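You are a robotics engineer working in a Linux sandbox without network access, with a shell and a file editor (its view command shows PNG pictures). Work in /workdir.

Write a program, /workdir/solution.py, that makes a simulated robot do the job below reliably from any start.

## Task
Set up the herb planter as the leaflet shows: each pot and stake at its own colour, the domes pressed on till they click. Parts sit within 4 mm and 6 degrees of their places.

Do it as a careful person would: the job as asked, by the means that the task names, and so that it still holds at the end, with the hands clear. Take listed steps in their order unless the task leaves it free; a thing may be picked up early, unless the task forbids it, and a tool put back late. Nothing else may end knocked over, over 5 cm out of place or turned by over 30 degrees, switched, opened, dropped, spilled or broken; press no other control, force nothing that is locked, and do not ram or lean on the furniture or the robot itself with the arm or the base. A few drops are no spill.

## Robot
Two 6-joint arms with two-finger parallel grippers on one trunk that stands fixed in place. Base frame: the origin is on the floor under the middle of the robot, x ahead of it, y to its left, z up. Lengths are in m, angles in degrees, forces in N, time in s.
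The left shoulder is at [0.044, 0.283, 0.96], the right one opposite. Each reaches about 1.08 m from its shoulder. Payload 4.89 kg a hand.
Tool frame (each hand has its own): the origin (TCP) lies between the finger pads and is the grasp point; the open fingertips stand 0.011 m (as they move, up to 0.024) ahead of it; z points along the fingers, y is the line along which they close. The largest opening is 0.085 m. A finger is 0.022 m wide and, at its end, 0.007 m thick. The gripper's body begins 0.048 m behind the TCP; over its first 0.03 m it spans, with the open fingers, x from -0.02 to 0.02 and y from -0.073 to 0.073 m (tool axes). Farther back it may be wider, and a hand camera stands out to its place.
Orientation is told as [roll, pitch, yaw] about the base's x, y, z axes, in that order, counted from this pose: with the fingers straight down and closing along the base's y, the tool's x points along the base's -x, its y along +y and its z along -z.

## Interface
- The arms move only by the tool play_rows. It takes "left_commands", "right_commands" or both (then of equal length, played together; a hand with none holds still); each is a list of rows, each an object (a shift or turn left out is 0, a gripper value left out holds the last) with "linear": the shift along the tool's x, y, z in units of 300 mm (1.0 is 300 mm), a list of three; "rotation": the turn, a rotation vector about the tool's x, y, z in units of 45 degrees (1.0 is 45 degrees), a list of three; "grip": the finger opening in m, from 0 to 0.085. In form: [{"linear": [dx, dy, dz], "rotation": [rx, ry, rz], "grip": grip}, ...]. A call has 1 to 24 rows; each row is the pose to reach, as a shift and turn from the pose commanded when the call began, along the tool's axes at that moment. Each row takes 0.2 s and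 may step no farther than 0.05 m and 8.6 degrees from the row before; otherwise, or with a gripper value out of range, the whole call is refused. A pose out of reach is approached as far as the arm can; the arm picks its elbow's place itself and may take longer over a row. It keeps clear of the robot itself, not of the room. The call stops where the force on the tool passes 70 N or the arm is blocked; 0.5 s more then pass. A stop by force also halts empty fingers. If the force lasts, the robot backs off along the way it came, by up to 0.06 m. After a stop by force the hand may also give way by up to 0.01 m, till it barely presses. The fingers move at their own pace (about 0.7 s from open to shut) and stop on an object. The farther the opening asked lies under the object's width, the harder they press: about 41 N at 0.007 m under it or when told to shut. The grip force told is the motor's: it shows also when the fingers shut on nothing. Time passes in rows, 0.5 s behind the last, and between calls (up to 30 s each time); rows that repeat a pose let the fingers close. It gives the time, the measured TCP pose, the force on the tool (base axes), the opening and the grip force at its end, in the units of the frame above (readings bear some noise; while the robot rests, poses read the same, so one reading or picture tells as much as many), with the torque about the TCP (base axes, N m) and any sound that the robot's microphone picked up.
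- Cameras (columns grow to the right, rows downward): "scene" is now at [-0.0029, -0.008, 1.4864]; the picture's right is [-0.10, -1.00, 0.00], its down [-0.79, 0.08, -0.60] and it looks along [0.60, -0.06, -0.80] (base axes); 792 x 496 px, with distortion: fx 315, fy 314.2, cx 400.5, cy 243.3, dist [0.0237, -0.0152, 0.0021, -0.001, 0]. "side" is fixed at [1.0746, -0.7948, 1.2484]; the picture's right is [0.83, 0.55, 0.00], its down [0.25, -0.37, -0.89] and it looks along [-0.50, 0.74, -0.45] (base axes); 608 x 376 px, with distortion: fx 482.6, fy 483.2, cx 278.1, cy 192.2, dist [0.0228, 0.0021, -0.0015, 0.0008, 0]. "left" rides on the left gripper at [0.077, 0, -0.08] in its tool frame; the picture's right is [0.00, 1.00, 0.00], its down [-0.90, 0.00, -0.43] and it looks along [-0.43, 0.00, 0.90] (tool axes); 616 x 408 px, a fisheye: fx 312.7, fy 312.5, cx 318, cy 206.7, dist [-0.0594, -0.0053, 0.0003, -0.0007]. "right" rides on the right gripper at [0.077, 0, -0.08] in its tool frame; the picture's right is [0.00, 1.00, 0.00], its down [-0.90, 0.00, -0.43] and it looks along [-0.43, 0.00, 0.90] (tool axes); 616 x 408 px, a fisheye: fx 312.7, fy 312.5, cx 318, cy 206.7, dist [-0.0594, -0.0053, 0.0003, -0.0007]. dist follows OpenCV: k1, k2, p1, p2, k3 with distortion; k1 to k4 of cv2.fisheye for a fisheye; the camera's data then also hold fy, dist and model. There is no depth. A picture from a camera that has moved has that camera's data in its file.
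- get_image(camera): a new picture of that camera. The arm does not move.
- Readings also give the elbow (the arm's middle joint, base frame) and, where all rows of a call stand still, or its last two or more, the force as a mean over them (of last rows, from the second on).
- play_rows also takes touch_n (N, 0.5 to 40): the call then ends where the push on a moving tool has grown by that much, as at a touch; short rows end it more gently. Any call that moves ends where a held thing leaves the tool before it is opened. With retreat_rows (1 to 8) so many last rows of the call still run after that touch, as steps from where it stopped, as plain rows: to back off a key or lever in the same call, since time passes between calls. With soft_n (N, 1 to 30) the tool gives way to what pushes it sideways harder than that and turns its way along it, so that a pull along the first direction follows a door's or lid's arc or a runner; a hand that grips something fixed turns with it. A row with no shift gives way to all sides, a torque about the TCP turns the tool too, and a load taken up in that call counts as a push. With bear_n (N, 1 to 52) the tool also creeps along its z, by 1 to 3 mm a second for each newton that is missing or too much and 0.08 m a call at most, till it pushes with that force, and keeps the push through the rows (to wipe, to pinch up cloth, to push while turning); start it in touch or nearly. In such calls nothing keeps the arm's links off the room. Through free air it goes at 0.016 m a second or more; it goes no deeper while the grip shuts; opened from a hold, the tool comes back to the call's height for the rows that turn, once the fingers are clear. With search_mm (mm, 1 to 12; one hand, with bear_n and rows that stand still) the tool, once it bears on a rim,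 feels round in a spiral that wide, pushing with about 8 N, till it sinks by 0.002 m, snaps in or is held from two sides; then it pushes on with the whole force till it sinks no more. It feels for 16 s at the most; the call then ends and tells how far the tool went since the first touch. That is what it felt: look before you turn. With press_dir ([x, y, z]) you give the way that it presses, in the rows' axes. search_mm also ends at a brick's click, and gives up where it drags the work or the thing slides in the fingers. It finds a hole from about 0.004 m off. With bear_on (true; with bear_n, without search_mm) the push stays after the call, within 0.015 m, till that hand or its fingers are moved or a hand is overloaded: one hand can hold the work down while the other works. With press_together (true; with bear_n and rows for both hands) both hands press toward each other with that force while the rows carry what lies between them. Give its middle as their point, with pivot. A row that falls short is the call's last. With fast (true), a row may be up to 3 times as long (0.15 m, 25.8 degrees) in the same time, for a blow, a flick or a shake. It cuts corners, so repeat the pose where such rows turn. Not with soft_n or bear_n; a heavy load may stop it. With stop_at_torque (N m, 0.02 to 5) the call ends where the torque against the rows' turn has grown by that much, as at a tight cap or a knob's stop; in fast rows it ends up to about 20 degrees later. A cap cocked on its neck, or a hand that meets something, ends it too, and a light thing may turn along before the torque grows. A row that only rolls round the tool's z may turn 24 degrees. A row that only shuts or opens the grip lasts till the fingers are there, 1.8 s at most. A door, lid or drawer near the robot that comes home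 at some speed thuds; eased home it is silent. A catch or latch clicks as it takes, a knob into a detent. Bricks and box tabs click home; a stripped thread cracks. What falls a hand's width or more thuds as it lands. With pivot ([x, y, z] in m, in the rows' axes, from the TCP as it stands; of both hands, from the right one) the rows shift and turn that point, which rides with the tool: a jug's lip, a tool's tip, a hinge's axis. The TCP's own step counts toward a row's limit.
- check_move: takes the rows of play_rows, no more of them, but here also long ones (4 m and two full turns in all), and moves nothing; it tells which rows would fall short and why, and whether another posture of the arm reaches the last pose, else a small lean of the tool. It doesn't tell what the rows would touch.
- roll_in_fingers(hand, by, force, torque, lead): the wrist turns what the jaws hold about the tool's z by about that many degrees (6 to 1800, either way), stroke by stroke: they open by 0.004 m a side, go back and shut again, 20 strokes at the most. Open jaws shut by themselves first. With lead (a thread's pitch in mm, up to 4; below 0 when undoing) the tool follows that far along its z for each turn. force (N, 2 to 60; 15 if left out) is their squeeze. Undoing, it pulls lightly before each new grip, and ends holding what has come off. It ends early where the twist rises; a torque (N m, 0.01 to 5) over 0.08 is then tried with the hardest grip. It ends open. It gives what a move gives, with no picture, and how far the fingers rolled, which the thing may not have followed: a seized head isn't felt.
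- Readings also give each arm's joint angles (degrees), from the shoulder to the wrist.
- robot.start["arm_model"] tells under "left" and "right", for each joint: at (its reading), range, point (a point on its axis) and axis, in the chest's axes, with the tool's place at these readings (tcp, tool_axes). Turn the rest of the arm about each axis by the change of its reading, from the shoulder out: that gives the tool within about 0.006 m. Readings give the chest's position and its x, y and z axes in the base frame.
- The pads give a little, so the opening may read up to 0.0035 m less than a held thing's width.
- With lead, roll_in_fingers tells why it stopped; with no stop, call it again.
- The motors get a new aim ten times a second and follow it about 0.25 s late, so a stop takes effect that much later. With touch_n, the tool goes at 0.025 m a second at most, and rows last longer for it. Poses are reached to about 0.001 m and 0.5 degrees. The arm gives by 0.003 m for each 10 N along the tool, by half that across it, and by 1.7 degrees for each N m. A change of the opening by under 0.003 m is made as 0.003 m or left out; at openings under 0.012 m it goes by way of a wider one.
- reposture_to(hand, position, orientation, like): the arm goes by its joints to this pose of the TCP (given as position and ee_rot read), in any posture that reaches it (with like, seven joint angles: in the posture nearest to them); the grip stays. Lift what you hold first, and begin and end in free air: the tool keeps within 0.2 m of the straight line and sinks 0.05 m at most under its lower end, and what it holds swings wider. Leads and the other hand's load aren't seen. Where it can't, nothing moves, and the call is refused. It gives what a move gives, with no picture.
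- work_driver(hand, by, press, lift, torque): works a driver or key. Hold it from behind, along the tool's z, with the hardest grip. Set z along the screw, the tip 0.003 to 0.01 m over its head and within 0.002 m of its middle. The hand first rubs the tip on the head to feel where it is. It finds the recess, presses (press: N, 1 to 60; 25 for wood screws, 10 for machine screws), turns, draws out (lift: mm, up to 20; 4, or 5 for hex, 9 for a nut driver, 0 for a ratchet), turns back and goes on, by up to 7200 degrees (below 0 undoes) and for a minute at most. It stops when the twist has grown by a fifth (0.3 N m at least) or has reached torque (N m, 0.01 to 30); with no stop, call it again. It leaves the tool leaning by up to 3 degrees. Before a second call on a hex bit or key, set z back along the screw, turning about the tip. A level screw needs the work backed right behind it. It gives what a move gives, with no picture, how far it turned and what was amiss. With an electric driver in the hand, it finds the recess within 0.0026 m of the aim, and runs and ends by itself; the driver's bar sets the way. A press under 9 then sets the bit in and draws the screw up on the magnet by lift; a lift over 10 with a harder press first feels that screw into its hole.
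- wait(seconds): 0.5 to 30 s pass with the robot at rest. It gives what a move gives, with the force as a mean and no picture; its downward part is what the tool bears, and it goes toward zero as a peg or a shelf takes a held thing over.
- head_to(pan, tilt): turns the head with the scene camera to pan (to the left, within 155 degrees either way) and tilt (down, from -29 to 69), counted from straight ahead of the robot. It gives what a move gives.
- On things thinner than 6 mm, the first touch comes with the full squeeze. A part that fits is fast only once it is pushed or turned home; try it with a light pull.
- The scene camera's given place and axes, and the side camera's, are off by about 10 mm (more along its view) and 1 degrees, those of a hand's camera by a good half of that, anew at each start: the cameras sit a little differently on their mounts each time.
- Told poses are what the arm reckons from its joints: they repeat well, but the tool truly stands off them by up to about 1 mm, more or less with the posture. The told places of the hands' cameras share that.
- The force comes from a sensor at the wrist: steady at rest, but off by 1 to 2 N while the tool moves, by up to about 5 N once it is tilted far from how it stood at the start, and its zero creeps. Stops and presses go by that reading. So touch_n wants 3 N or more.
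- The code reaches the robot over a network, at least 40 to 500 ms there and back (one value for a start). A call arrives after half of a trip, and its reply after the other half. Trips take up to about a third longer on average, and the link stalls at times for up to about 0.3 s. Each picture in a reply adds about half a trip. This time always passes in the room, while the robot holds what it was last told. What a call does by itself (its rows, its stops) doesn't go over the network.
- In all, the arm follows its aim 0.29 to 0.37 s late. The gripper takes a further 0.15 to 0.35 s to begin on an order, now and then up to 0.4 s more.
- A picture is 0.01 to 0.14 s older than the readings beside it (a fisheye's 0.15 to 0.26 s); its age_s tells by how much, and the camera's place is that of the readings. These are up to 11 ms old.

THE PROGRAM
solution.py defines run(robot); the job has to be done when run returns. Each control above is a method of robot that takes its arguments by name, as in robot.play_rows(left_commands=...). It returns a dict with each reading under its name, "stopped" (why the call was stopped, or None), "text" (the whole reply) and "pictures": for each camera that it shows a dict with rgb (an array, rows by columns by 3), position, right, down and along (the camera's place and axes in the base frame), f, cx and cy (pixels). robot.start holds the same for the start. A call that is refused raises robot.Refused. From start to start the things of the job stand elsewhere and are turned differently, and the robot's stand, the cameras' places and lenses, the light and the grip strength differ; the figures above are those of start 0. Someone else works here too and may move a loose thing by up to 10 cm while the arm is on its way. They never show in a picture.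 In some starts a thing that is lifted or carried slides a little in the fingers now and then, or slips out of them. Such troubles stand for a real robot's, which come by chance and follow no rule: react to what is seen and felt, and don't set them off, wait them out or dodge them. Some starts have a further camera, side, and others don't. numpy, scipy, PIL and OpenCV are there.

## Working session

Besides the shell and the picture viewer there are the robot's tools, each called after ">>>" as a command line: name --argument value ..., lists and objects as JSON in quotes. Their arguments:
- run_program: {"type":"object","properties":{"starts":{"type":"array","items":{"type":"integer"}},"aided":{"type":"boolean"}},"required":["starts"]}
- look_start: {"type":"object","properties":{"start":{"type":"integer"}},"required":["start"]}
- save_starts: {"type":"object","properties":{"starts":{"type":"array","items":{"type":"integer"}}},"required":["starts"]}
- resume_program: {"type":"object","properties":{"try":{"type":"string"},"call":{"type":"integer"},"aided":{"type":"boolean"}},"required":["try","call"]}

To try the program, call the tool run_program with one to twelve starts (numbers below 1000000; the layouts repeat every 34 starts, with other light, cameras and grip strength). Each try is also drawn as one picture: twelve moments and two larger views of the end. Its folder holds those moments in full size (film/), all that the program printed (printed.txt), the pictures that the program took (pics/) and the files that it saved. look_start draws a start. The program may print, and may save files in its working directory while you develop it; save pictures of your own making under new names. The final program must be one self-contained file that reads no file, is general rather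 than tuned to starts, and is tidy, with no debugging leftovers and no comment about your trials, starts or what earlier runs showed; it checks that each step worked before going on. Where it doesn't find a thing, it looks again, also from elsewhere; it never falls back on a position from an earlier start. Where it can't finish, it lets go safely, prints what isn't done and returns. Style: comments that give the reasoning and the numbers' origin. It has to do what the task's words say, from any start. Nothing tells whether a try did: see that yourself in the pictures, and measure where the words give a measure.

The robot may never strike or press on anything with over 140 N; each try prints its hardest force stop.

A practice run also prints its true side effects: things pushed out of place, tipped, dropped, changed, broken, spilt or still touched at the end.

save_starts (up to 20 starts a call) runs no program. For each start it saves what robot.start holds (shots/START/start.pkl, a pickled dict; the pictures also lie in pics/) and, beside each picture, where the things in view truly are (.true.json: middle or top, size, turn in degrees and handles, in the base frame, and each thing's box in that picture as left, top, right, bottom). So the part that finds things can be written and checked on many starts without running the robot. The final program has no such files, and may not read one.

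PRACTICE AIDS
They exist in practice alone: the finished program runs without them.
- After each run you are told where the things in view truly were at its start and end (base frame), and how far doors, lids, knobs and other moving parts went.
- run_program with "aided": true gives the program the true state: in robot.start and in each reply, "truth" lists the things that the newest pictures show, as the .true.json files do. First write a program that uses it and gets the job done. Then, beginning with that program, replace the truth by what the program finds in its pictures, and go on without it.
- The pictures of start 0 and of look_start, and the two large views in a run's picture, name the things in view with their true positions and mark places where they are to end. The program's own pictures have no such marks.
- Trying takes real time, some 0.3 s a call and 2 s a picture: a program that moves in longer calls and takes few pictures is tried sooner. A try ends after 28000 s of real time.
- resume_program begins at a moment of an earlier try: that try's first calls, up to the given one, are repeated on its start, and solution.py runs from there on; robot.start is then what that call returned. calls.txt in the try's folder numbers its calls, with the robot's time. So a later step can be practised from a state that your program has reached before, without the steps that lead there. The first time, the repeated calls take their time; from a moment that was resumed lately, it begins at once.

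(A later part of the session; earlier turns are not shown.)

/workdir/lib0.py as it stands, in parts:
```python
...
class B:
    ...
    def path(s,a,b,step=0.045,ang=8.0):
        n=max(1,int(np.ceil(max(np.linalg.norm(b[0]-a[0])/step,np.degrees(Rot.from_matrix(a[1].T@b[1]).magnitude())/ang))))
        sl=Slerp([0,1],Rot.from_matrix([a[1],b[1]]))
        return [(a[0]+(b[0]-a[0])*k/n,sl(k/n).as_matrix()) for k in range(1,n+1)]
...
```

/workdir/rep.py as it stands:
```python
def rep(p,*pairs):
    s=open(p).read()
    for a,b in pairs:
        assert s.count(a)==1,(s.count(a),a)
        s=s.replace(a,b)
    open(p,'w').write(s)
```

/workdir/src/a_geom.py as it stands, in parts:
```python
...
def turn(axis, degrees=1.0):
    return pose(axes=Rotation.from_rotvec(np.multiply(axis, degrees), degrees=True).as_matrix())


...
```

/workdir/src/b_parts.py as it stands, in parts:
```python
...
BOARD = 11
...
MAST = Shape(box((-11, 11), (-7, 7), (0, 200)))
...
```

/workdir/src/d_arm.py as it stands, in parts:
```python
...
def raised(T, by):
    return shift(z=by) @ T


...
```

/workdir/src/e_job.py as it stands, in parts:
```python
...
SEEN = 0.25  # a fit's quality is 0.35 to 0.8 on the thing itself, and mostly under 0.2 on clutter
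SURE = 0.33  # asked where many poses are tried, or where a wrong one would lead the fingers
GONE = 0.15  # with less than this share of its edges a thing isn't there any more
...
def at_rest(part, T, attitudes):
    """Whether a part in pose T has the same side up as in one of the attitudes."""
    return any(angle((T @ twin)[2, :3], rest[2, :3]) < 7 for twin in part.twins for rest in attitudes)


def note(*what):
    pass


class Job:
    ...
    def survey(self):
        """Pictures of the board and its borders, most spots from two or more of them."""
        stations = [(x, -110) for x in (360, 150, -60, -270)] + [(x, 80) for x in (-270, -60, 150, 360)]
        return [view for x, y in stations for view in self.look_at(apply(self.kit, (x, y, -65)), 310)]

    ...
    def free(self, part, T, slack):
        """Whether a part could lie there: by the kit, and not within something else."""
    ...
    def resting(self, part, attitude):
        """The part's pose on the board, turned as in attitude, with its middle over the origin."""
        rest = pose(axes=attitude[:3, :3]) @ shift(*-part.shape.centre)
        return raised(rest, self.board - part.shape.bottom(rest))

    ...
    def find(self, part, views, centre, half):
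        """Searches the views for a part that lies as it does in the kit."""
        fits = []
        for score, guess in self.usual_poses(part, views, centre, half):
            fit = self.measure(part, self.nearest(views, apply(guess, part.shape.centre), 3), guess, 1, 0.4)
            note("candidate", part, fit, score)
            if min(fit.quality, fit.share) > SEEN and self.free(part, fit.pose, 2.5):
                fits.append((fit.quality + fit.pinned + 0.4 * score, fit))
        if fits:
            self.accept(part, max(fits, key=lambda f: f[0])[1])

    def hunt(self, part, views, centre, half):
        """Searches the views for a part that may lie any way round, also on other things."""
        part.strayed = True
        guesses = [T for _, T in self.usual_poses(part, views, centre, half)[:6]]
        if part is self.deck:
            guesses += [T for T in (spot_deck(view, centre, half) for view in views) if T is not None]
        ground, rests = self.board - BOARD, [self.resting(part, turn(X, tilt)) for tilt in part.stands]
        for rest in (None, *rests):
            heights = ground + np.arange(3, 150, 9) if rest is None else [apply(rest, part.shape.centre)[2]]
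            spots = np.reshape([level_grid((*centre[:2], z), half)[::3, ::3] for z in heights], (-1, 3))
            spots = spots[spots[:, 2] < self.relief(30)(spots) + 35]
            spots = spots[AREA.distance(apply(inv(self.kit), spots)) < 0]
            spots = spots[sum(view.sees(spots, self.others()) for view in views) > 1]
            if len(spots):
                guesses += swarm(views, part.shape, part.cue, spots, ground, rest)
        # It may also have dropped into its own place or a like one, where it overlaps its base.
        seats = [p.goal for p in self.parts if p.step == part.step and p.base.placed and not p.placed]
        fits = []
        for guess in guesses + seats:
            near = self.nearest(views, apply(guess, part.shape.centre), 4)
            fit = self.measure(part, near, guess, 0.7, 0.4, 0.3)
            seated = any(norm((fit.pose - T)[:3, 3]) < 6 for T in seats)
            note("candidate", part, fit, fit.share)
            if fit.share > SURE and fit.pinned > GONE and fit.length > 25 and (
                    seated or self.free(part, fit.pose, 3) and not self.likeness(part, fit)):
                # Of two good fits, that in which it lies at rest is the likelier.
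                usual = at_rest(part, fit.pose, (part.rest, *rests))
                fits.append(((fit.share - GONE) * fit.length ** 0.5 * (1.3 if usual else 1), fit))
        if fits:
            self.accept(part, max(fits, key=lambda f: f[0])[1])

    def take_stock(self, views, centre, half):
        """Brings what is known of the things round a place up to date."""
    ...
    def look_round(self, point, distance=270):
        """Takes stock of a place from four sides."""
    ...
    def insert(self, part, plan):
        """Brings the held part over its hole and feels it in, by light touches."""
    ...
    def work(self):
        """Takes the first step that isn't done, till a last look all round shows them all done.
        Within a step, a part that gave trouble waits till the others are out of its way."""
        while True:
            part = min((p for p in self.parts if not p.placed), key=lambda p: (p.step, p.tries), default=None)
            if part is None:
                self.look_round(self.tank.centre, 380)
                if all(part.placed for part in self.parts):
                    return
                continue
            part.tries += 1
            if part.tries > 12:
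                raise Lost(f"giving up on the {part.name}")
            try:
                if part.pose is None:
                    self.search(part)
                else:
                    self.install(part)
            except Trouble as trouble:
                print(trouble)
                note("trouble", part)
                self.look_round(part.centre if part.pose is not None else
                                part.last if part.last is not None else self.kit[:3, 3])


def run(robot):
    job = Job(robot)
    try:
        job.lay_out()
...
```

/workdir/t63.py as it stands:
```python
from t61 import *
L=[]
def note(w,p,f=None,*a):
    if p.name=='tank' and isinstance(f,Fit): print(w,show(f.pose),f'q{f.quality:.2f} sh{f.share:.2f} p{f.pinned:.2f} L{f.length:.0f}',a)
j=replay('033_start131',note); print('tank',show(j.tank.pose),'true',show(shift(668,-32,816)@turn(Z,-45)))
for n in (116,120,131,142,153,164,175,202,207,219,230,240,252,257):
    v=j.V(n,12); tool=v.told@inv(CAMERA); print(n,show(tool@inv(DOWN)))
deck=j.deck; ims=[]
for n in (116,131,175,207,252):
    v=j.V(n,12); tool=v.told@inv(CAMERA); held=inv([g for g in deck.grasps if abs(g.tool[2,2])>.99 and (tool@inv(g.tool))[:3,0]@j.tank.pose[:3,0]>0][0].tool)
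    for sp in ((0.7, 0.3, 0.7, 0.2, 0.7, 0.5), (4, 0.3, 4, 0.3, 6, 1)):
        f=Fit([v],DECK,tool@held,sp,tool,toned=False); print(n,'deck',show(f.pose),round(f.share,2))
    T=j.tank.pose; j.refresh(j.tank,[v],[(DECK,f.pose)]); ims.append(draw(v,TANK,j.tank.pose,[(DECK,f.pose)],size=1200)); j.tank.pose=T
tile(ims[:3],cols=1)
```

```bash
cd /workdir && cat src/c_vision.py
```

```text
# ------------------------------------------------------------------------------------ seeing

def balanced(rgb):
    """Takes out the colour cast, judged by the pixels that are grey or white under some light."""
    some = rgb[::6, ::6].reshape(-1, 3)
    red, green, blue = some.T
    grey = ((abs(2 * green - red - blue) < 0.15 * green) & (abs(red - blue) < 0.4 * green)
            & (green > 80) & (some.max(1) < 250))
    return rgb / np.median(some[grey] / green[grey, None], 0) if grey.sum() > 100 else rgb


class View:
    """A picture with its camera. A hand camera's pose is corrected by its arm's mount."""

    def __init__(self, picture, arm=None, opening=85):
        self.rgb = balanced(picture["rgb"].astype(np.float32))
        axes = np.c_[picture["right"], picture["down"], picture["along"]]
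        self.told = pose(np.multiply(picture["position"], 1000),
                         Rotation.from_matrix(axes).as_matrix())
        self.focal = np.array([picture["f"], picture.get("fy", picture["f"])])
        self.middle = np.array([picture["cx"], picture["cy"]])
        self.dist = np.r_[picture.get("dist", []), np.zeros(5)]
        self.fisheye = picture.get("model") == "fisheye"
        self.arm, self.opening = arm, int(round(opening))

    @property
    def camera(self):
        return self.told @ self.arm.mount if self.arm else self.told

    def pixels(self, q):
        """The pixels of points that are given in the camera's frame (OpenCV's lens models)."""
        k = self.dist
        if self.fisheye:
            r = np.hypot(q[..., 0], q[..., 1]) + 1e-9
            t = np.arctan2(r, q[..., 2]).clip(0, 1.4)  # farther out the lens model folds back
            xy = q[..., :2] * (t * np.polyval([k[3], k[2], k[1], k[0], 1], t * t) / r)[..., None]
        else:
            x, y = np.moveaxis(q[..., :2] / q[..., 2:].clip(1), -1, 0).clip(-2, 2)
            r2 = x * x + y * y
            g = np.polyval([k[4], k[1], k[0], 1], r2)
            xy = np.stack([x * g + 2 * k[2] * x * y + k[3] * (r2 + 2 * x * x),
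                           y * g + k[2] * (r2 + 2 * y * y) + 2 * k[3] * x * y], -1)
        return xy * self.focal + self.middle

    def project(self, points):
        return self.pixels(apply(inv(self.camera), points))

    def inside(self, px):
        ok = ((px > 4) & (px < np.array(self.rgb.shape[1::-1]) - 5)).all(-1)
        # A fisheye's picture goes dark about 305 px from its middle.
        return ok & (norm(px - self.middle, axis=-1) < 295) if self.fisheye else ok

    def sample(self, px, blur=0):
        rgb = cv2.GaussianBlur(self.rgb, (0, 0), blur) if blur else self.rgb
        grid = px.reshape(len(px), -1, 2).astype(np.float32)
        out = cv2.remap(rgb, grid, None, cv2.INTER_LINEAR, borderMode=cv2.BORDER_REPLICATE)
        return out.reshape(px.shape[:-1] + (3,))

    def sees(self, points, others=()):
        """Whether points are in the picture and not behind the fingers or the other things."""
        ok = self.inside(self.project(points))
        if self.arm:
            others = [*others, (gripper(self.opening), self.told @ inv(CAMERA))]
        eye = self.camera[:3, 3]
        for shape, T in others:
            back = inv(T)
            ok[ok] = ~shape.hides(apply(back, points[ok]), apply(back, eye), 1.0)
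        return ok


# The hand camera in the tool frame, as the robot tells it.
CAMERA = shift(77, 0, -79.5) @ turn(Y, -25.48) @ turn(Z, 90)


def outline(view, shape, T, others):
    """The bits of a shape's edges that should show in a view, and their kinds: 2 for marks,
    1 for the outline against the background, and 0 for creases and edges before the thing's
    own body, which may be faint."""
    eye = apply(inv(T), view.camera[:3, 3])
    middle, _, n1, n2, _ = shape.bits.transpose(1, 0, 2)
    front1, front2 = (((eye - middle) * n).sum(1) > 0 for n in (n1, n2))
    keep = (front1 != front2) | front1 & ((n1 * n2).sum(1) < 0.5)
    keep[keep] = ~shape.hides(middle[keep], eye, -0.2)
    keep[keep] = view.sees(apply(T, middle[keep]), others)
    beside = (middle + unit(n1 + n2) / 2)[keep]
    plain = (front1 != front2)[keep] & (shape.printed[keep] | ~shape.hides(beside, 2 * beside - eye, 0))
    bits = shape.bits[keep]
    bits[~plain, 4] = 0
    return bits, plain * (1 + shape.printed[keep])


def edge_peaks(view, bits, T, reach):
    """Looks across each bit for colour steps. Gives its outward normal in the picture, the
    offsets and strengths (0 to 1) of the strongest steps, and its weight (less under 6 px)."""
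    middle, along, n1, n2, tone = bits.transpose(1, 0, 2)
    px = view.project(apply(T, middle))
    along = view.project(apply(T, middle + along / 2)) - view.project(apply(T, middle - along / 2))
    normal = unit(along)[:, ::-1] * (1, -1)
    outward = view.project(apply(T, middle + unit(n1 + n2) * 0.1)) - px
    normal *= np.where((normal * outward).sum(1) < 0, -1, 1)[:, None]
    offsets = np.arange(-reach - 2, reach + 2.1, 0.5)
    lines = px[:, None] + offsets[:, None] * normal[:, None]
    profile = np.mean([view.sample(lines + along[:, None] * f) for f in (-.4, -.2, 0, .2, .4)], 0)
    slope = 2 * ndimage.gaussian_filter1d(profile, 1.5, axis=1, order=1, mode="nearest")
    slope = np.where(tone.any(1)[:, None], -(slope * tone[:, None]).sum(2), norm(slope, axis=2))
    slope *= 150 / (profile.mean((1, 2)) + 30)[:, None]  # steps count alike in light and shade
    before, here, after = slope[:, 3:-5], slope[:, 4:-4], slope[:, 5:-3]
    height = np.where((here > before) & (here >= after), here - 1, 0).clip(0)  # 1: the grain
    exact = offsets[4:-4] + (after - before) / (4 * (2 * here - before - after).clip(1e-6))
    best = np.argsort(-height, 1)[:, :2 + int(reach) // 4]
    height, exact = (np.take_along_axis(a, best, 1) for a in (height, exact))
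    return normal, exact.clip(-reach, reach), height / (height + 6), (norm(along, axis=1) / 6).clip(0, 1)


class Fit:
    """Moves a shape till its edges lie on the colour steps in the views.

    spread tells how far the guess may be off, along and about the axes of the frame pivot.
    Unless toned, any colour step counts, as it has to for a pot on a ring of its own colour.
    With mount_spread the camera's mount is fitted as well. The results are pose, mount,
    length (how many bits of edge should show), share (how much of that is there, 0 to 1),
    quality (stricter: outline and marks both have to be there), support (the quality in each
    view) and pinned (the share of just those edges that tell a shift in the direction in which
    it is worst: a long stripe passes for a bar's sides, but it has no ends).
    """

    SWELL = 0.4  # px by which blur and glare may shift all of an outline outward or inward

    def __init__(self, views, shape, guess, spread, pivot=None, others=(), toned=True,
                 mount_spread=(0,) * 6):
        self.views, self.shape, self.guess = views, shape, guess
        self.others, self.toned = others, toned
        self.pivot = guess @ pose(shape.centre) if pivot is None else pivot
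        spread = np.r_[spread, mount_spread]
        self.basis = np.diag(spread)[spread > 0]
        x = np.zeros(len(self.basis))
        for wide in (True, False, False):
            x = self.improve(x, wide)
        self.pose, self.mount = self.placed(x)

    def placed(self, x):
        move = x @ self.basis
        return self.pivot @ step(move[:6]) @ inv(self.pivot) @ self.guess, step(move[6:])

    def improve(self, x, wide):
        places = [self.placed(x + d) for d in np.r_[[0 * x], np.eye(len(x)) * 0.01]]
        rows = []
        for k, view in enumerate(self.views):
            poses = [view.camera @ inv(view.camera @ mount) @ T for T, mount in places]
            bits, kind = outline(view, self.shape, poses[0], self.others)
            bits[:, 4] *= self.toned
            if len(bits) > 2:
                px = np.array([view.project(apply(T, bits[:, 0])) for T in poses])
                rows.append(((px[1:] - px[0]) / 0.01, k, bits, kind, poses[0]))
        self.length = self.share = self.quality = self.pinned = 0
        self.support = np.zeros(len(self.views))
        if not rows:
            return x
        # The first search reaches as far as twice the spread carries the edges.
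        carry = np.median(np.concatenate([norm(row[0], axis=0).max(1) for row in rows]))
        reach = np.clip(2 * carry, 4, 40).round() if wide else 3
        found = []
        for motion, k, bits, kind, T in rows:
            normal, offset, strength, size = edge_peaks(self.views[k], bits, T, reach)
            strength[kind == 0] /= 3  # else a strong step beside a faint crease draws it over
            across = unit(np.cross(bits[:, 1], apply(inv(T), self.views[k].camera[:3, 3]) - bits[:, 0]))
            found.append((np.c_[(motion * normal).sum(2).T, self.SWELL * (kind > 0)], offset,
                          strength * size[:, None], size, kind, across, np.full(len(bits), k)))
        J, offset, strength, size, kind, across, index = map(np.concatenate, zip(*found))
        # Each try is drawn toward the steps near it, by a pull that narrows to 0.7 px.
        x = np.r_[x, 0]
        tries = np.random.default_rng(0).normal(size=(64 if wide else 1, len(x)))
        tries[0] = 0
        for width in np.geomspace(max(reach / 5, 1.2), 0.7, 12 if wide else 6):
            near = strength * np.exp(-0.5 * ((offset - (tries @ J.T)[..., None]) / width) ** 2)
            weight, target = near.max(2), offset[np.arange(len(J)), near.argmax(2)]
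            weight /= 2 * width ** 2
            A = (J.T * weight[:, None]) @ J + np.eye(len(x))
            tries = np.linalg.solve(A, ((weight * target) @ J - x)[..., None])[..., 0]
        match = near.max(2)
        best = np.argmax(match.sum(1) - ((x + tries) ** 2).sum(1))

        def rate(chosen):
            groups = [chosen & (kind == k) for k in (1, 2)]
            shares = [match[best, g].sum() / size[g].sum() for g in groups if size[g].sum() > 3]
            return np.prod(shares) ** (1 / len(shares)) if shares else 0

        # Three more bits that count as missing keep a few lucky ones from proving anything.
        self.length = size[kind > 0].sum()
        self.share = match[best, kind > 0].sum() / (self.length + 3)
        self.quality = rate(index >= 0)
        there, due = ((across.T * weight * (kind > 0)) @ across for weight in (match[best], size))
        self.pinned = max(0, linalg.eigvalsh(there, due + np.eye(3))[0])
        self.support = np.array([rate(index == k) for k in range(len(self.views))])
        return (x + tries[best])[:-1]


CELL = 3  # mm; about one pixel of the head camera on the table


def cue(rgb, name):
    """How much each colour looks like the name: one of TONE, "light" or "dark"."""
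    if name not in TONE:
        return np.log(rgb.min(-1).clip(110)) if name == "light" else -np.log(rgb[..., 1:].mean(-1) + 10)
    likeness = unit(rgb - rgb.mean(-1, keepdims=True)) @ np.array(list(TONE.values())).T
    hue = (likeness.argmax(-1) == list(TONE).index(name)) & (likeness.max(-1) > 0.9)
    return hue * ((np.ptp(rgb, axis=-1) / (rgb.max(-1) + 10) - 0.3) / 0.2).clip(0, 1)


def level_grid(centre, half):
    line = np.arange(-(half // CELL), half // CELL + 1) * CELL
    return np.stack(np.meshgrid(line, line, [0], indexing="ij"), -1)[:, :, 0] + centre


def cue_map(views, name, grid, others=()):
    """The views' mean cue on a level grid. Only things at that height line up in all views."""
    total, count = np.zeros((2,) + grid.shape[:2])
    coarse = grid[::4, ::4]
    for view in views:
        seen = view.sees(coarse.reshape(-1, 3), others).reshape(coarse.shape[:2])
        seen = np.kron(ndimage.binary_erosion(seen), np.ones((4, 4)))[:len(grid), :len(grid)]
        # Steep, near views count most: in them a thing hides little beside it.
        way = view.camera[:3, 3] - grid
        weight = seen * (way[..., 2].clip(0) / (way ** 2).sum(-1)) ** 4
        total += weight * cue(view.sample(view.project(grid)), name)
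        count += weight
    if count.any():
        total = np.where(count > 0, total / count.clip(1e-30), total.sum() / count.sum())
    return total.astype(np.float32)


def peaks(score, count, apart):
    tops = np.argwhere(score == ndimage.maximum_filter(score, 2 * apart // CELL + 1))
    return [tuple(p) for p in tops[np.argsort(-score[tuple(tops.T)])[:count]]]


def spot_deck(view, centre, half):
    """Finds the row of four coloured rings. Its length in the picture gives its height."""
    grid = level_grid(centre, half)
    ring = (abs(norm(level_grid(0, 36), axis=-1) - 27) < 7).astype(np.float32)
    maps = {colour: cv2.filter2D(cue_map([view], colour, grid), -1, ring / ring.sum())
            for colour in RING_X}
    best, found = 0.1, None  # a ring fills about half of its band
    for green, red in itertools.product(peaks(maps["green"], 8, 30), peaks(maps["red"], 8, 30)):
        row = np.subtract(red, green) / (RING_X["red"] - RING_X["green"])
        middle, scale = np.add(red, green) / 2, 1 / (CELL * norm(row) + 1e-9)
        score = min(maps[c][tuple(np.round(middle + x * row).astype(int))]
                    for c, x in RING_X.items())
        if score > best and 0.75 < scale < 1.3:
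            eye = view.camera[:3, 3]
            place = eye + scale * ((grid[green] + grid[red]) / 2 - eye)
            best, found = score, (pose(place) @ turn(Z, np.degrees(np.arctan2(row[1], row[0])))
                                  @ shift(y=-RING_Y))
    return found


def spot(views, shape, name, rest, heights, headings, centre, half, others):
    """Likely poses of a shape that lies as in rest, turned to one of the headings: where its
    level cut stands out from the band round it on all its long sides. Seen aslant, an upright
    thing smears out to opposite sides at its lowest and highest cut; what is left is its own."""
    grids = [level_grid((*centre[:2], height), half) for height in heights]
    seen = np.min([cue_map(views, name, grid, others) for grid in grids], 0)
    patch = level_grid(Z * np.mean(heights), shape.radius + 15)
    rest = shift(*-apply(rest, shape.centre)[:2]) @ rest
    scores = []
    for yaw in headings:
        inside = shape.distance(apply(inv(turn(Z, yaw) @ rest), patch.reshape(-1, 3))) < 1.5
        inside = inside.reshape(patch.shape[:2])
        away, nearest = ndimage.distance_transform_edt(~ndimage.binary_fill_holes(inside), CELL,
                                                       return_indices=True)
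        dx, dy = np.indices(inside.shape) - nearest
        side = np.round((np.degrees(np.arctan2(dy, dx)) - yaw) / 90) % 4
        bands = [(away > 4) & (away < 13) & (side == k) for k in range(4)]
        scores.append(np.min([cv2.filter2D(seen, -1, inside / inside.sum() - band / band.sum())
                              for band in bands if band.sum() > 0.1 * np.sum(bands)], 0))
    score, which = np.max(scores, 0), np.argmax(scores, 0)
    return [(score[p], shift(*grids[0][p][:2]) @ turn(Z, headings[which[p]]) @ rest)
            for p in peaks(score, 200, 18) if score[p] > 0.05]


@functools.lru_cache(None)
def silhouettes(shape):
    """The shape's outline from 600 directions, each as 32 points with their outward normals."""
    k = np.arange(600) + 0.5
    height, around = 1 - k / 300, k * np.pi * (3 - np.sqrt(5))  # evenly spread by the golden angle
    ways = np.c_[np.sqrt(1 - height ** 2)[:, None] * np.c_[np.cos(around), np.sin(around)], height]
    table = []
    for way in ways:
        middle, along, n1, n2, _ = shape.bits[~shape.printed].transpose(1, 0, 2)
        across = np.cross(along, way)
        across *= np.sign((across * (n1 + n2)).sum(1))[:, None]
        keep = (n1 @ way > 0) != (n2 @ way > 0)
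        keep[keep] = ~shape.hides((middle + unit(across) - 500 * way)[keep], 1e5 * way, 0)
        run = np.cumsum(norm(across, axis=1) * keep)
        chosen = np.searchsorted(run, (np.arange(32) + 0.5) / 32 * run[-1])
        table.append((middle[chosen], unit(across[chosen])))
    return KDTree(ways), np.array(table, np.float32)


def contrast(view, shape, tone, axes, places, reach):
    """For many poses at once: how much the colours so many mm inside and outside of the
    shape's outline differ (toward the tone, if there is one), from -1 to 1."""
    ways, table = silhouettes(shape)
    eyes = np.einsum("nij,ni->nj", axes, view.camera[:3, 3] - places) - shape.centre
    points, outward = (table[ways.query(unit(eyes))[1]] @ axes[:, None].swapaxes(2, 3)).swapaxes(0, 1)
    px = [view.project(points + side * reach * outward + places[:, None]) for side in (-1, 1)]
    inner, outer = (view.sample(p, 0.7 * reach) for p in px)  # a millimetre is about a pixel
    change = (inner - outer) * 150 / ((inner + outer).mean(2, keepdims=True) / 2 + 30)
    change = change @ tone if tone.any() else norm(change, axis=2)
    return (view.inside(px[0]) * change / (abs(change) + 15)).mean(1)


def swarm(views, shape, name, spots, floor, rest=None):
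    """Likely poses of a shape with its middle near one of the spots. It may lie any way round,
    or else as in rest, with any heading. Random poses are strewn where the cue stands out; the
    best are bred on while the blur narrows."""
    rng, size, weight = np.random.default_rng(0), min(shape.spans.min(), 22), 0
    for view in views:
        near, far = (ndimage.gaussian_filter(cue(view.rgb, name), r) for r in (size / 2, 2 * size))
        weight += ndimage.map_coordinates((near - far).clip(0, 0.2), view.project(spots).T[::-1], order=0)
    weight = (weight / len(views) + 0.02) ** 2
    freedom = np.ones(6) if rest is None else np.array((1, 1, 0, 0, 0, 1))
    centres = rng.choice(spots, 30000, p=weight / weight.sum()) + rng.normal(0, 3, (30000, 3)) * freedom[:3]
    turns, spots = Rotation.random(len(centres), random_state=0), KDTree(spots)
    if rest is not None:
        turns = Rotation.from_rotvec(np.outer(rng.uniform(-np.pi, np.pi, len(centres)), Z))
        turns *= Rotation.from_matrix(rest[:3, :3])
    tone = TONE.get(name, LIGHT * (name == "light"))
    for families, reach in zip(np.geomspace(200, 16, 20).astype(int), np.geomspace(5, 1.2, 20)):
        axes = turns.as_matrix()
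        places = centres - axes @ shape.centre
        lowest = places[:, 2] + (axes[:, 2] @ shape.points[::5].T).min(1)
        score = np.mean([contrast(view, shape, tone, axes, places, reach) for view in views], 0)
        score -= 0.03 * ((floor - lowest).clip(0) + (spots.query(centres)[0] - 8).clip(0))
        # Poses that are like a better one, or near it, make room for rivals.
        traits, best = np.c_[centres, axes[:, :, 2] * shape.spans[0]], []
        for _ in range(families):
            best.append(score.argmax())
            score -= norm(traits - traits[best[-1]], axis=1) < 12
            score -= 0.02 * (norm(centres - centres[best[-1]], axis=1) < 30)
        parents = np.repeat(best, 20)
        noise = rng.normal(size=(len(parents), 6)) * rng.uniform(0.2, 1.2, (len(parents), 1)) * reach
        noise[::20] = 0
        centres, turns = centres[parents] + noise[:, :3] * freedom[:3], turns[parents]
        turns = Rotation.from_rotvec(turns.apply(noise[:, 3:] / shape.spans) * freedom[3:]) * turns
    return [pose(places[k], axes[k]) for k in best]
```

```bash
cd /workdir && cat src/b_parts.py
```

```text
# ----------------------------------------------------------------------------------- the kit

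def chroma(*rgb):
    return unit(np.array(rgb, float) - np.mean(rgb))


LIGHT = unit(np.ones(3))
TONE = {"green": chroma(50, 140, 45), "yellow": chroma(225, 180, 35),
        "purple": chroma(110, 55, 160), "red": chroma(200, 45, 40),
        "blue": chroma(45, 110, 175), "orange": chroma(225, 110, 45)}

# Deck frame: the middle of its top, x along the rings, y away from the stakes' slots.
RING_X = {"green": -108, "yellow": -45, "purple": 45, "red": 108}
RING_Y, SLOT_Y, GAUGE_XY = 8, -33, (141, -28)
DECK = Shape(
    box((-155, 155), (-45, 45), (-10, 0), tone=-LIGHT),
    box((-6, 6), (-18, 26), (0, 18)),
    mark(circle(7.5, *GAUGE_XY, sides=16), -LIGHT),
    *[mark(oblong(11, 3.6, x, SLOT_Y), -LIGHT) for x in RING_X.values()],
    *[mark(circle(r, x, RING_Y), sign * TONE[colour])
      for colour, x in RING_X.items() for r, sign in ((30.5, 1), (23, -1))])

# Tank frame: the middle of its rim, y toward the mast's socket.
SOCKET_Y = 64.3
TANK = Shape(
    *[box((-159, 159), (47 * s, 50 * s), (-65, 0), tone=LIGHT) for s in (-1, 1)],
    *[box((156 * s, 159 * s), (-47, 47), (-65, 0), tone=LIGHT) for s in (-1, 1)],
    box((-17.25, 17.25), (50, SOCKET_Y + 14.25), (-65, 4), tone=LIGHT),
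    mark(oblong(22.8, 14.8, 0, SOCKET_Y, 4), -LIGHT))
# The leaflet leans behind the kit; the hands keep out of this wedge (tank frame).
LEAFLET = Shape(*[Solid([(x + dx, y, z) for dx in (0, 48) for y, z in ((235, -70), (350, 230), (400, -70))])
                  for x in range(-240, 240, 48)])

# The parts lie on the kit's board, which is so thick, or close beside it (tank frame).
BOARD = 11
AREA = box((-375, 530), (-240, 300), (-90, 100))
# The table may end just beyond the board, so parts are set down 55 mm within its edges.
MIDDLE = (-285, -135, -90), (285, 153, 100)
# Upright stakes and the gauge stand in holders, which hide their lowest 30 mm.
HOLDER = Shape(box((-13, 13), (-13, 13), (-1, 29.5)))


# The other parts' frames: the middle of the foot, z up as the part stands in the planter.
def pot_shape(tone):
    soil, seedling = lathe([(19.25, 52), (19.25, 53.9)]), lathe([(15, 52), (15, 70)], sides=12)
    return Shape(lathe([(17, 0), (22.5, 36)], tone=tone), lathe([(26, 36), (26, 40)], tone=tone),
                 lathe([(22, 40), (22, 53)], tone=tone), soil, mark(circle(19.25, z=54), -tone),
                 more=seedling)


def stake_shape(tone):
    stem = np.r_[oblong(2.5, 3), oblong(10, 3, z=7.5), oblong(10, 3, z=30)]
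    return Shape(Solid(stem, tone), box((-15, 15), (-1.5, 1.5), (30, 56), tone=tone))


DOME = Shape(lathe([(25.5, 0), (25.6, 31), (24.7, 36.5), (21.3, 40.3), (15, 42)]),
             lathe([(6.8, 41), (6.8, 46.9)], sides=12), mark(circle(7, z=47), LIGHT))
GAUGE = Shape(lathe([(7, 0), (7, 89)], sides=20, tone=TONE["blue"]),
              lathe([(9.5, 55), (9.5, 59)], sides=20, tone=TONE["blue"]))
MAST = Shape(box((-11, 11), (-7, 7), (0, 200)))
LAMP = Shape(box((-17, 17), (-13, 13), (0, 34), tone=TONE["orange"]),
             box((-14, 14), (-38, -13), (0, 12), tone=TONE["orange"]),
             box((-135, 135), (-74.7, -36.7), (0, 12), tone=TONE["orange"]))


# ------------------------------------------------------------------------------- the gripper

def fingertip(opening):
    """How far the tips stand ahead of the TCP: 11 mm open, 24 mm shut, on 57.5 mm links."""
    return np.sqrt(57.5 ** 2 - (opening / 2 - 5.5) ** 2) - 33


@functools.lru_cache(None)
def gripper(opening):
    """The gripper's shape in the tool frame: its body, fingers and links."""
    pad, tip, span = opening / 2, fingertip(opening), min(73, 64 + opening / 7)
    solids = [box((-20, 20), (-span, span), (-90, -48))]
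    finger = [(0, 0), (7, 0), (13.5, 8), (13.5, 38), (0, 38)]  # (off the pad, behind the tip)
    link = [(0, 36), (14, 24), (32, 40), (span - pad, tip + 48), (12 - pad, tip + 48)]
    for side in (-1, 1):
        for outline, half in ((finger, 11), (link, 19)):
            solids.append(Solid([(x, side * (pad + y), tip - z)
                                 for x in (-half, half) for y, z in outline]))
    return Shape(*solids)


@functools.lru_cache(None)
def hand(opening):
    """The gripper with the wrist and the camera's bracket behind it."""
    return Shape(*gripper(opening).solids, lathe([(40, -200), (40, -85)], sides=12),
                 box((-55, 98), (-25, 25), (-125, -82)))


# ------------------------------------------------------------------------------- the parts

Grasp = collections.namedtuple("Grasp", "tool width squeeze cost")


def grasps(point, width, closings, leans, below=None, bite=9, give=85, cost=0):
    """Tool poses in a part's frame, aimed at a point. They close along the part's y turned by a
    closing, to give mm under the width. The fingers (22 mm wide) reach bite mm past the point,
    or else so far that their lowest corner is so many mm below it."""
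    found = []
    for lean, closing in itertools.product(leans, closings):
        sin, cos = abs(np.sin(np.radians(lean))), np.cos(np.radians(lean))
        past = bite if below is None else (below - 11 * sin) / cos
        tool = (shift(*point) @ turn(Z, closing) @ turn(Y, lean) @ DOWN
                @ shift(z=past - fingertip(width)))
        found.append(Grasp(tool, width, max(0, width - give), cost + 0.2 * abs(lean)))
    return found


def lying(attitude, heights, width, closing, below, leans=(0, -25, 25), **options):
    """Grasps from above, at some heights on its axis, for a part that lies turned like that."""
    return [grasp._replace(tool=inv(attitude) @ grasp.tool) for height in heights
            for grasp in grasps(apply(attitude, Z * height), width, (closing, closing + 180),
                                leans, below, **options)]


@dataclasses.dataclass(eq=False)
class Part:
    name: str
    shape: Shape
    cue: str                 # what it stands out by in a picture
    rest: np.ndarray         # how it lies in the kit, from the board's top
    cuts: tuple              # heights over the board at which its outline is plain
    tilt: float              # how far it may lean from that
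    base: "Part" = None      # what it goes into
    seat: np.ndarray = None  # its place in the base's frame
    depth: float = 0         # its way from the first possible touch to the seat
    hover: float = 0         # a height over the seat from which its foot and the hole both show
    play: tuple = ()         # how far off along x and y it still finds the hole
    wobble: float = 0        # how far it may lean in its seat
    grasps: list = ()
    twins: tuple = (np.eye(4),)  # the turns that leave it looking the same
    stands: tuple = ()       # turns about its x at which it rests, and can be set down
    holder: bool = False     # whether it comes standing in a holder
    step: int = 0            # its step in the leaflet
    cover: "Part" = None     # what hides it in the end
    pose: np.ndarray = None  # None while it is held or missing
    last: np.ndarray = None  # where it was last known to be
    origin: np.ndarray = None  # the pose in which it was first taken
    views: list = ()         # the views that show it at that pose
    strayed: bool = False    # whether it may lie any way round
    clicked: bool = False
    placed: bool = False
    tries: int = 0

    @property
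    def centre(self):
        return apply(self.pose, self.shape.centre)

    @property
    def goal(self):
        return self.base.pose @ self.seat

    @property
    def twin(self):
        """The turn that makes its pose most like its goal, and leaves it looking the same."""
        return min(self.twins, key=lambda T: norm(rotvec(inv(self.goal) @ self.pose @ T)))

    @property
    def home(self):
        return self.goal @ inv(self.twin)

    def sits(self, higher=0):
        """Whether it is in its hole, as high and as straight as the task allows (4 mm, 6 degrees).
        The hole keeps it closer sideways than that can be measured."""
        if self.pose is None or self.base is None or self.base.pose is None:
            return False
        error = inv(self.goal) @ self.pose @ self.twin
        return norm(error[:2, 3]) < 6 and -6 < error[2, 3] < 4 + higher and norm(rotvec(error)) < 6 + higher

    @property
    def lift(self):
        """How far it has to rise before it is free to go sideways."""
        return 36 if self.holder else 12

    def lose(self):
        if self.pose is not None:
            self.last = self.centre
        self.pose, self.placed = None, False


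ROUND = tuple(turn(Z, a) for a in range(0, 360, 10))
BAR = tuple(end @ turn(Z, a) for end in (np.eye(4), shift(z=200) @ turn(X, 180)) for a in (0, 180))


def make_parts():
    """The tank, then the parts in the order of the leaflet.

    Each has its usual grasps first. Those at 45 degrees and more are for a part that lies on
    its side: taken so, it stands upright with the hand leaning as far the other way. Pots,
    domes and stakes are light plastic and get a mild grip, 3 mm under their width.
    """
    flat, over = np.eye(4), (45, -45, 90, -90, 135, -135, 180)
    tank = Part("tank", TANK, "light", shift(z=65), (63,), 0)
    deck = Part("deck", DECK, "dark", shift(z=18), (16,), 0.2, tank, shift(z=1), 9, 25, (1, 2), 0.1,
                grasps((0, 2, 10), 12, (90, 270), range(-30, 31, 15), 7))
    # A pot that lies along a wall leaves no room for a finger at its side. It is taken by its
    # foot, or from end to end by the top 6 mm, which keeps the fingers off the seedling.
    for_pots = (grasps((0, 0, 47), 44, (0,), (0, -15, 15), 5.5, give=3)
                + grasps((0, 0, 38), 52, (0,), over, give=3)
                + grasps((0, 0, 10), 40, (0,), over[2:], give=3, cost=10)
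                + lying(turn(X, 95), (27,), 54, 0, -13.3, (0,), give=3, cost=30))
    pots = [Part(f"{colour} pot", pot_shape(TONE[colour]), colour, flat, (39,), 3,
                 deck, shift(x, RING_Y, -36), 36, 50, (1, 1), 0.5, for_pots, ROUND, (0, 76))
            for colour, x in RING_X.items()]
    # A dome has to pass over the seedling, 30 mm above the pot's flange.
    domes = [Part(f"dome for the {colour} pot", DOME, "light", flat, (45,), 10,
                  deck, shift(x, RING_Y, 4.5), 12, 43, (1, 1), 1,
                  grasps((0, 0, 26), 50, (0,), range(-45, 46, 15), 11, give=3)
                  + grasps((0, 0, 18), 50, (0,), over, give=3)
                  + lying(turn(X, 90), (21,), 42, 0, -12, (0,), give=3, cost=30), ROUND, (0, 90))
             for colour, x in RING_X.items()]
    for pot, dome in zip(pots, domes):
        pot.cover = dome
    # Held by their edges, the stakes leave the fingers room beside the domes. In a leaning
    # hand they tip a little at each touch. A lying one is pinched with the fingers' corners.
    by_edges = (grasps((0, 0, 47), 30, (90, 270), (0,), 8, give=3)
                + grasps((0, 0, 47), 30, (90, 270), (-15, 15, -30, 30), 8, give=3, cost=10))
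    for below, cost in ((2.2, 12), (1, 22), (0, 32)):
        by_edges += grasps((0, 0, 37), 30, (90, 270), (-45, 45), below, give=3, cost=cost)
    by_edges += lying(turn(X, -90), (43,), 30, 90, 1.5, give=3)
    by_edges += lying(turn(X, -90), (28,), 56, 0, 1.5, give=3, cost=5)
    stakes = [Part(f"{colour} stake", stake_shape(TONE[colour]), colour, flat, (40, 50), 1,
                   deck, shift(x, SLOT_Y, -30), 30, 42, (3, 0.35), 1.5,
                   by_edges, stands=(-90,), holder=True)
              for colour, x in RING_X.items()]
    gauge = Part("gauge", GAUGE, "blue", flat, (40, 86), 1,
                 deck, shift(*GAUGE_XY, -55), 55, 67, (0.45, 0.45), 1,
                 grasps((0, 0, 82), 14, (0,), range(-30, 31, 15), 8)
                 + grasps((0, 0, 74), 14, (0,), (-45, 45), 6, cost=5)
                 + lying(turn(X, 90), (15, 40, 75), 14, 90, 6), ROUND, (90,), holder=True)
    # On its rests the mast lies 8 mm over the board, which lets the fingers reach deeper.
    mast = Part("mast", MAST, "dark", shift(z=15) @ turn(X, 90), (8, 22), 0.3,
                tank, shift(0, SOCKET_Y, -35), 39, 60, (0.4, 0.4), 1,
                grasps((0, 0, 135), 22, (90,), (-45,), 11.5)
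                + grasps((0, 0, 135), 22, (90,), (-45,), 6, cost=8)
                + grasps((0, 0, 135), 14, (0,), (-45,), 9, cost=8)
                + lying(turn(X, 90), (100, 70, 40, 15), 22, 90, 6)
                + lying(turn(Y, 90), (100, 40), 14, 0, 8), BAR, (90,))
    # Closing across the bar, the flat pads carry the lamp's overhang.
    lamp = Part("lamp", LAMP, "orange", flat, (10,), 0.5, mast, shift(z=169), 31, 80, (0.4, 0.4), 2,
                grasps((0, 0, 25), 26, (0, 180), range(-30, 31, 15), 11)
                + grasps((0, 0, 22), 34, (90, 270), range(-30, 31, 15), 12, cost=8)
                + grasps((0, 0, 20), 34, (90, 270), over, cost=8), stands=(0, 90))
    lamp.grasps = [g for g in lamp.grasps if gap(gripper(g.width + 16), g.tool, LAMP, flat) > 1]
    steps = [[tank], [deck], pots, domes, stakes, [gauge], [mast], [lamp]]
    for number, parts in enumerate(steps):
        for part in parts:
            part.step = number
    return sum(steps, [])
```

```bash
cd /workdir && cat rep.py && cat > /tmp/e1.py <<'EOF'
import sys; sys.path.insert(0,'/workdir')
from rep import rep
rep('src/e_job.py',
('''def note(*what):
''','''def has_ends(part, fit):
    """The mast is a plain grey bar, like any stripe on the table, unless its ends show too."""
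    return part.shape is not MAST or fit.pinned > SEEN


def note(*what):
'''),
('''            if min(fit.quality, fit.share) > SEEN and self.free(part, fit.pose, 2.5):
''','''            if min(fit.quality, fit.share) > SEEN and has_ends(part, fit) and self.free(part, fit.pose, 2.5):
'''),
('''        ground, rests = self.board - BOARD, [self.resting(part, turn(X, tilt)) for tilt in part.stands]
''','''        ground, rests = self.board - BOARD, [raised(part.rest, self.board)]
        rests += [self.resting(part, turn(X, tilt)) for tilt in part.stands if tilt]
'''),
('''            if fit.share > SURE and fit.pinned > GONE and fit.length > 25 and (
''','''            if fit.share > SURE and fit.pinned > GONE and fit.length > 25 and has_ends(part, fit) and (
'''),
('''                usual = at_rest(part, fit.pose, (part.rest, *rests))
''','''                usual = at_rest(part, fit.pose, rests)
'''),
('''                note("trouble", part)
                self.look_round(part.centre if part.pose is not None else
                                part.last if part.last is not None else self.kit[:3, 3])
''','''                note("trouble", part)
                if part.pose is not None:
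                    self.look_round(part.centre)
                elif part.last is not None and (part.origin is not None or part.tries < 3):
                    self.look_round(part.last)
                else:  # never yet in the fingers, it may have been mistaken from the first
                    self.take_stock(self.survey(), self.kit[:3, 3], 540)
'''))
EOF
python /tmp/e1.py && sed -i 's/j.deck.pose=spot_deck(View(pic(\[f for n,c,f in P if c==.scene.\]\[0\]))/j.deck.pose=spot_deck(View(pic(([f for n,c,f in P if c=="scene"]+[f"runs\/{run}\/pics\/000_scene.png"])[0]))/' t61.py && grep -n "spot_deck" t61.py && export OMP_NUM_THREADS=1 && (time python t61.py 033_start134 mast > /tmp/o134.txt 2>&1 &) ; cd /workdir; OMP_NUM_THREADS=1 python t63.py; sleep 60; tail -30 /tmp/o134.txt
```

```text
def rep(p,*pairs):
    s=open(p).read()
    for a,b in pairs:
        assert s.count(a)==1,(s.count(a),a)
        s=s.replace(a,b)
    open(p,'w').write(s)
16:    j.deck.pose=spot_deck(View(pic(([f for n,c,f in P if c=="scene"]+[f"runs/{run}/pics/000_scene.png"])[0])),(550,0,760),750); j.board=j.deck.pose[2,3]-18
candidate [ -1.99 132.94 815.48] r[0.   0.   0.03] q0.55 sh0.39 p0.28 L393 (np.float32(0.30475664),)
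candidate [ -0.92 132.94 815.48] r[  -0.     -0.   -179.94] q0.16 sh0.28 p0.12 L447 (np.float32(0.20808382),)
candidate [ 32.94 132.87 815.48] r[  -0.     -0.   -179.95] q0.15 sh0.23 p0.04 L441 (np.float32(0.13089325),)
candidate [-394.81  147.71  815.48] r[  0.     0.   133.97] q0.17 sh0.16 p0.06 L181 (np.float32(0.11041396),)
candidate [-388.4    28.15  815.48] r[  0.     0.   -85.31] q0.10 sh0.09 p0.03 L76 (np.float32(0.10571478),)
candidate [-396.14  144.37  815.48] r[  0.     0.   -44.66] q0.11 sh0.16 p0.07 L201 (np.float32(0.102719665),)
candidate [117.93 123.52 815.48] r[  0.   0. 109.] q0.02 sh0.07 p0.05 L433 (np.float32(0.10185467),)
candidate [-28.07 507.02 815.48] r[  -0.     -0.   -173.64] q0.17 sh0.13 p0.07 L205 (np.float32(0.09647588),)
candidate [-45.89 379.54 815.48] r[ 0.    0.   -1.06] q0.23 sh0.13 p0.07 L228 (np.float32(0.08796203),)
candidate [-33.64 461.8  815.48] r[  0.     0.   -86.13] q0.09 sh0.08 p0.07 L225 (np.float32(0.08792507),)
candidate [-82.53 379.7  815.48] r[ 0.    0.   -0.15] q0.10 sh0.10 p0.05 L134 (np.float32(0.082333304),)
candidate [-112.44   94.46  815.48] r[  0.     0.   -89.09] q0.06 sh0.06 p0.03 L363 (np.float32(0.0642354),)
candidate [ 93.05 371.41 815.48] r[0.   0.   1.05] q0.09 sh0.09 p0.01 L116 (np.float32(0.06327888),)
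candidate [-283.91   39.8   815.48] r[ 0.    0.   88.79] q0.12 sh0.12 p0.05 L195 (np.float32(0.06272946),)
candidate [ 99.04 201.05 815.48] r[  -0.    -0.  -125.8] q0.05 sh0.05 p0.04 L453 (np.float32(0.06223923),)
candidate [-149.03  360.62  815.48] r[  0.    0.  -20.8] q0.08 sh0.09 p0.07 L272 (np.float32(0.062117647),)
candidate [ 42.04 231.05 815.48] r[  0.     0.   131.02] q0.10 sh0.08 p0.07 L480 (np.float32(0.060702812),)
candidate [-313.54   95.68  815.48] r[  0.     0.   166.91] q0.14 sh0.14 p0.12 L235 (np.float32(0.059970845),)
candidate [109.55 242.02 815.48] r[ 0.   0.  90.1] q0.08 sh0.19 p0.04 L382 (np.float32(0.058513258),)
candidate [  36.87 -247.89  815.48] r[  0.    0.  136.1] q0.12 sh0.06 p0.02 L367 (np.float32(0.058477797),)
found [ -1.99 132.94 815.48] r[0.   0.   0.03] q0.55 sh0.39 p0.28 L393 ()
tank [ -0.23 132.17 815.48] r[0.   0.   0.03] true [  0.   131.52 816.  ] r[0. 0. 0.]
116 [ -0.97 133.71 869.81] r[ 0.19 -0.29 90.36]
120 [ -0.11 134.73 863.99] r[-0.3   0.3  89.87]
131 [  0.4  136.53 874.42] r[-0.29  0.27 89.87]
142 [ -1.92 132.72 868.79] r[-0.53  0.19 90.02]
153 [  1.85 134.26 864.91] r[-0.68  0.14 89.92]
164 [ -1.04 135.48 874.25] r[-0.92  0.43 89.94]
175 [ -3.36 132.96 908.75] r[-0.48  0.05 90.25]
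202 [ -1.06 133.14 869.45] r[-0.11  0.3  89.87]
207 [ -0.3  134.73 862.86] r[ 0.08 -0.11 90.03]
219 [ -1.02 135.69 873.43] r[-0.38 -0.3  90.09]
230 [ -2.28 132.88 866.82] r[-0.08 -0.1  89.93]
240 [  1.85 133.02 860.62] r[-0.65 -0.43 89.91]
252 [  0.36 133.92 872.65] r[ 0.53  0.12 90.25]
257 [  0.31 132.97 903.09] r[-0.01  0.58 89.76]
116 deck [ -1.07 131.81 841.99] r[0.52 0.02 0.62] 0.73
116 deck [ -1.06 131.81 841.99] r[0.54 0.03 0.62] 0.73
base [ -0.21 132.34 815.45] r[-0.01 -0.    0.18] q0.70 sh0.68 p0.19 L117 ()
131 deck [  0.22 134.31 846.66] r[-0.02  0.16  0.1 ] 0.75
131 deck [  0.23 134.3  846.66] r[0.01 0.17 0.1 ] 0.75
base [ -0.4  132.25 815.46] r[-0.    0.    0.17] q0.64 sh0.62 p0.16 L115 ()
175 deck [ -3.16 129.34 881.37] r[-1.77 -0.32  0.45] 0.16
175 deck [ -3.02 130.55 876.56] r[ 0.33 -0.35  0.26] 0.22
base [ -0.02 131.62 815.46] r[-0.   -0.01  0.23] q0.72 sh0.70 p0.16 L117 ()
207 deck [ -0.47 131.91 836.12] r[-0.08  0.13  0.17] 0.72
207 deck [ -0.46 131.89 836.14] r[-0.07  0.13  0.18] 0.72
base [ -0.35 131.91 815.48] r[-0.    0.    0.17] q0.69 sh0.68 p0.21 L119 ()
252 deck [  0.18 131.28 846.17] r[0.58 0.1  0.51] 0.74
252 deck [  0.15 131.26 846.2 ] r[0.65 0.08 0.5 ] 0.74
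base [ -0.37 131.98 815.46] r[-0.01  0.    0.07] q0.73 sh0.71 p0.18 L115 ()
```

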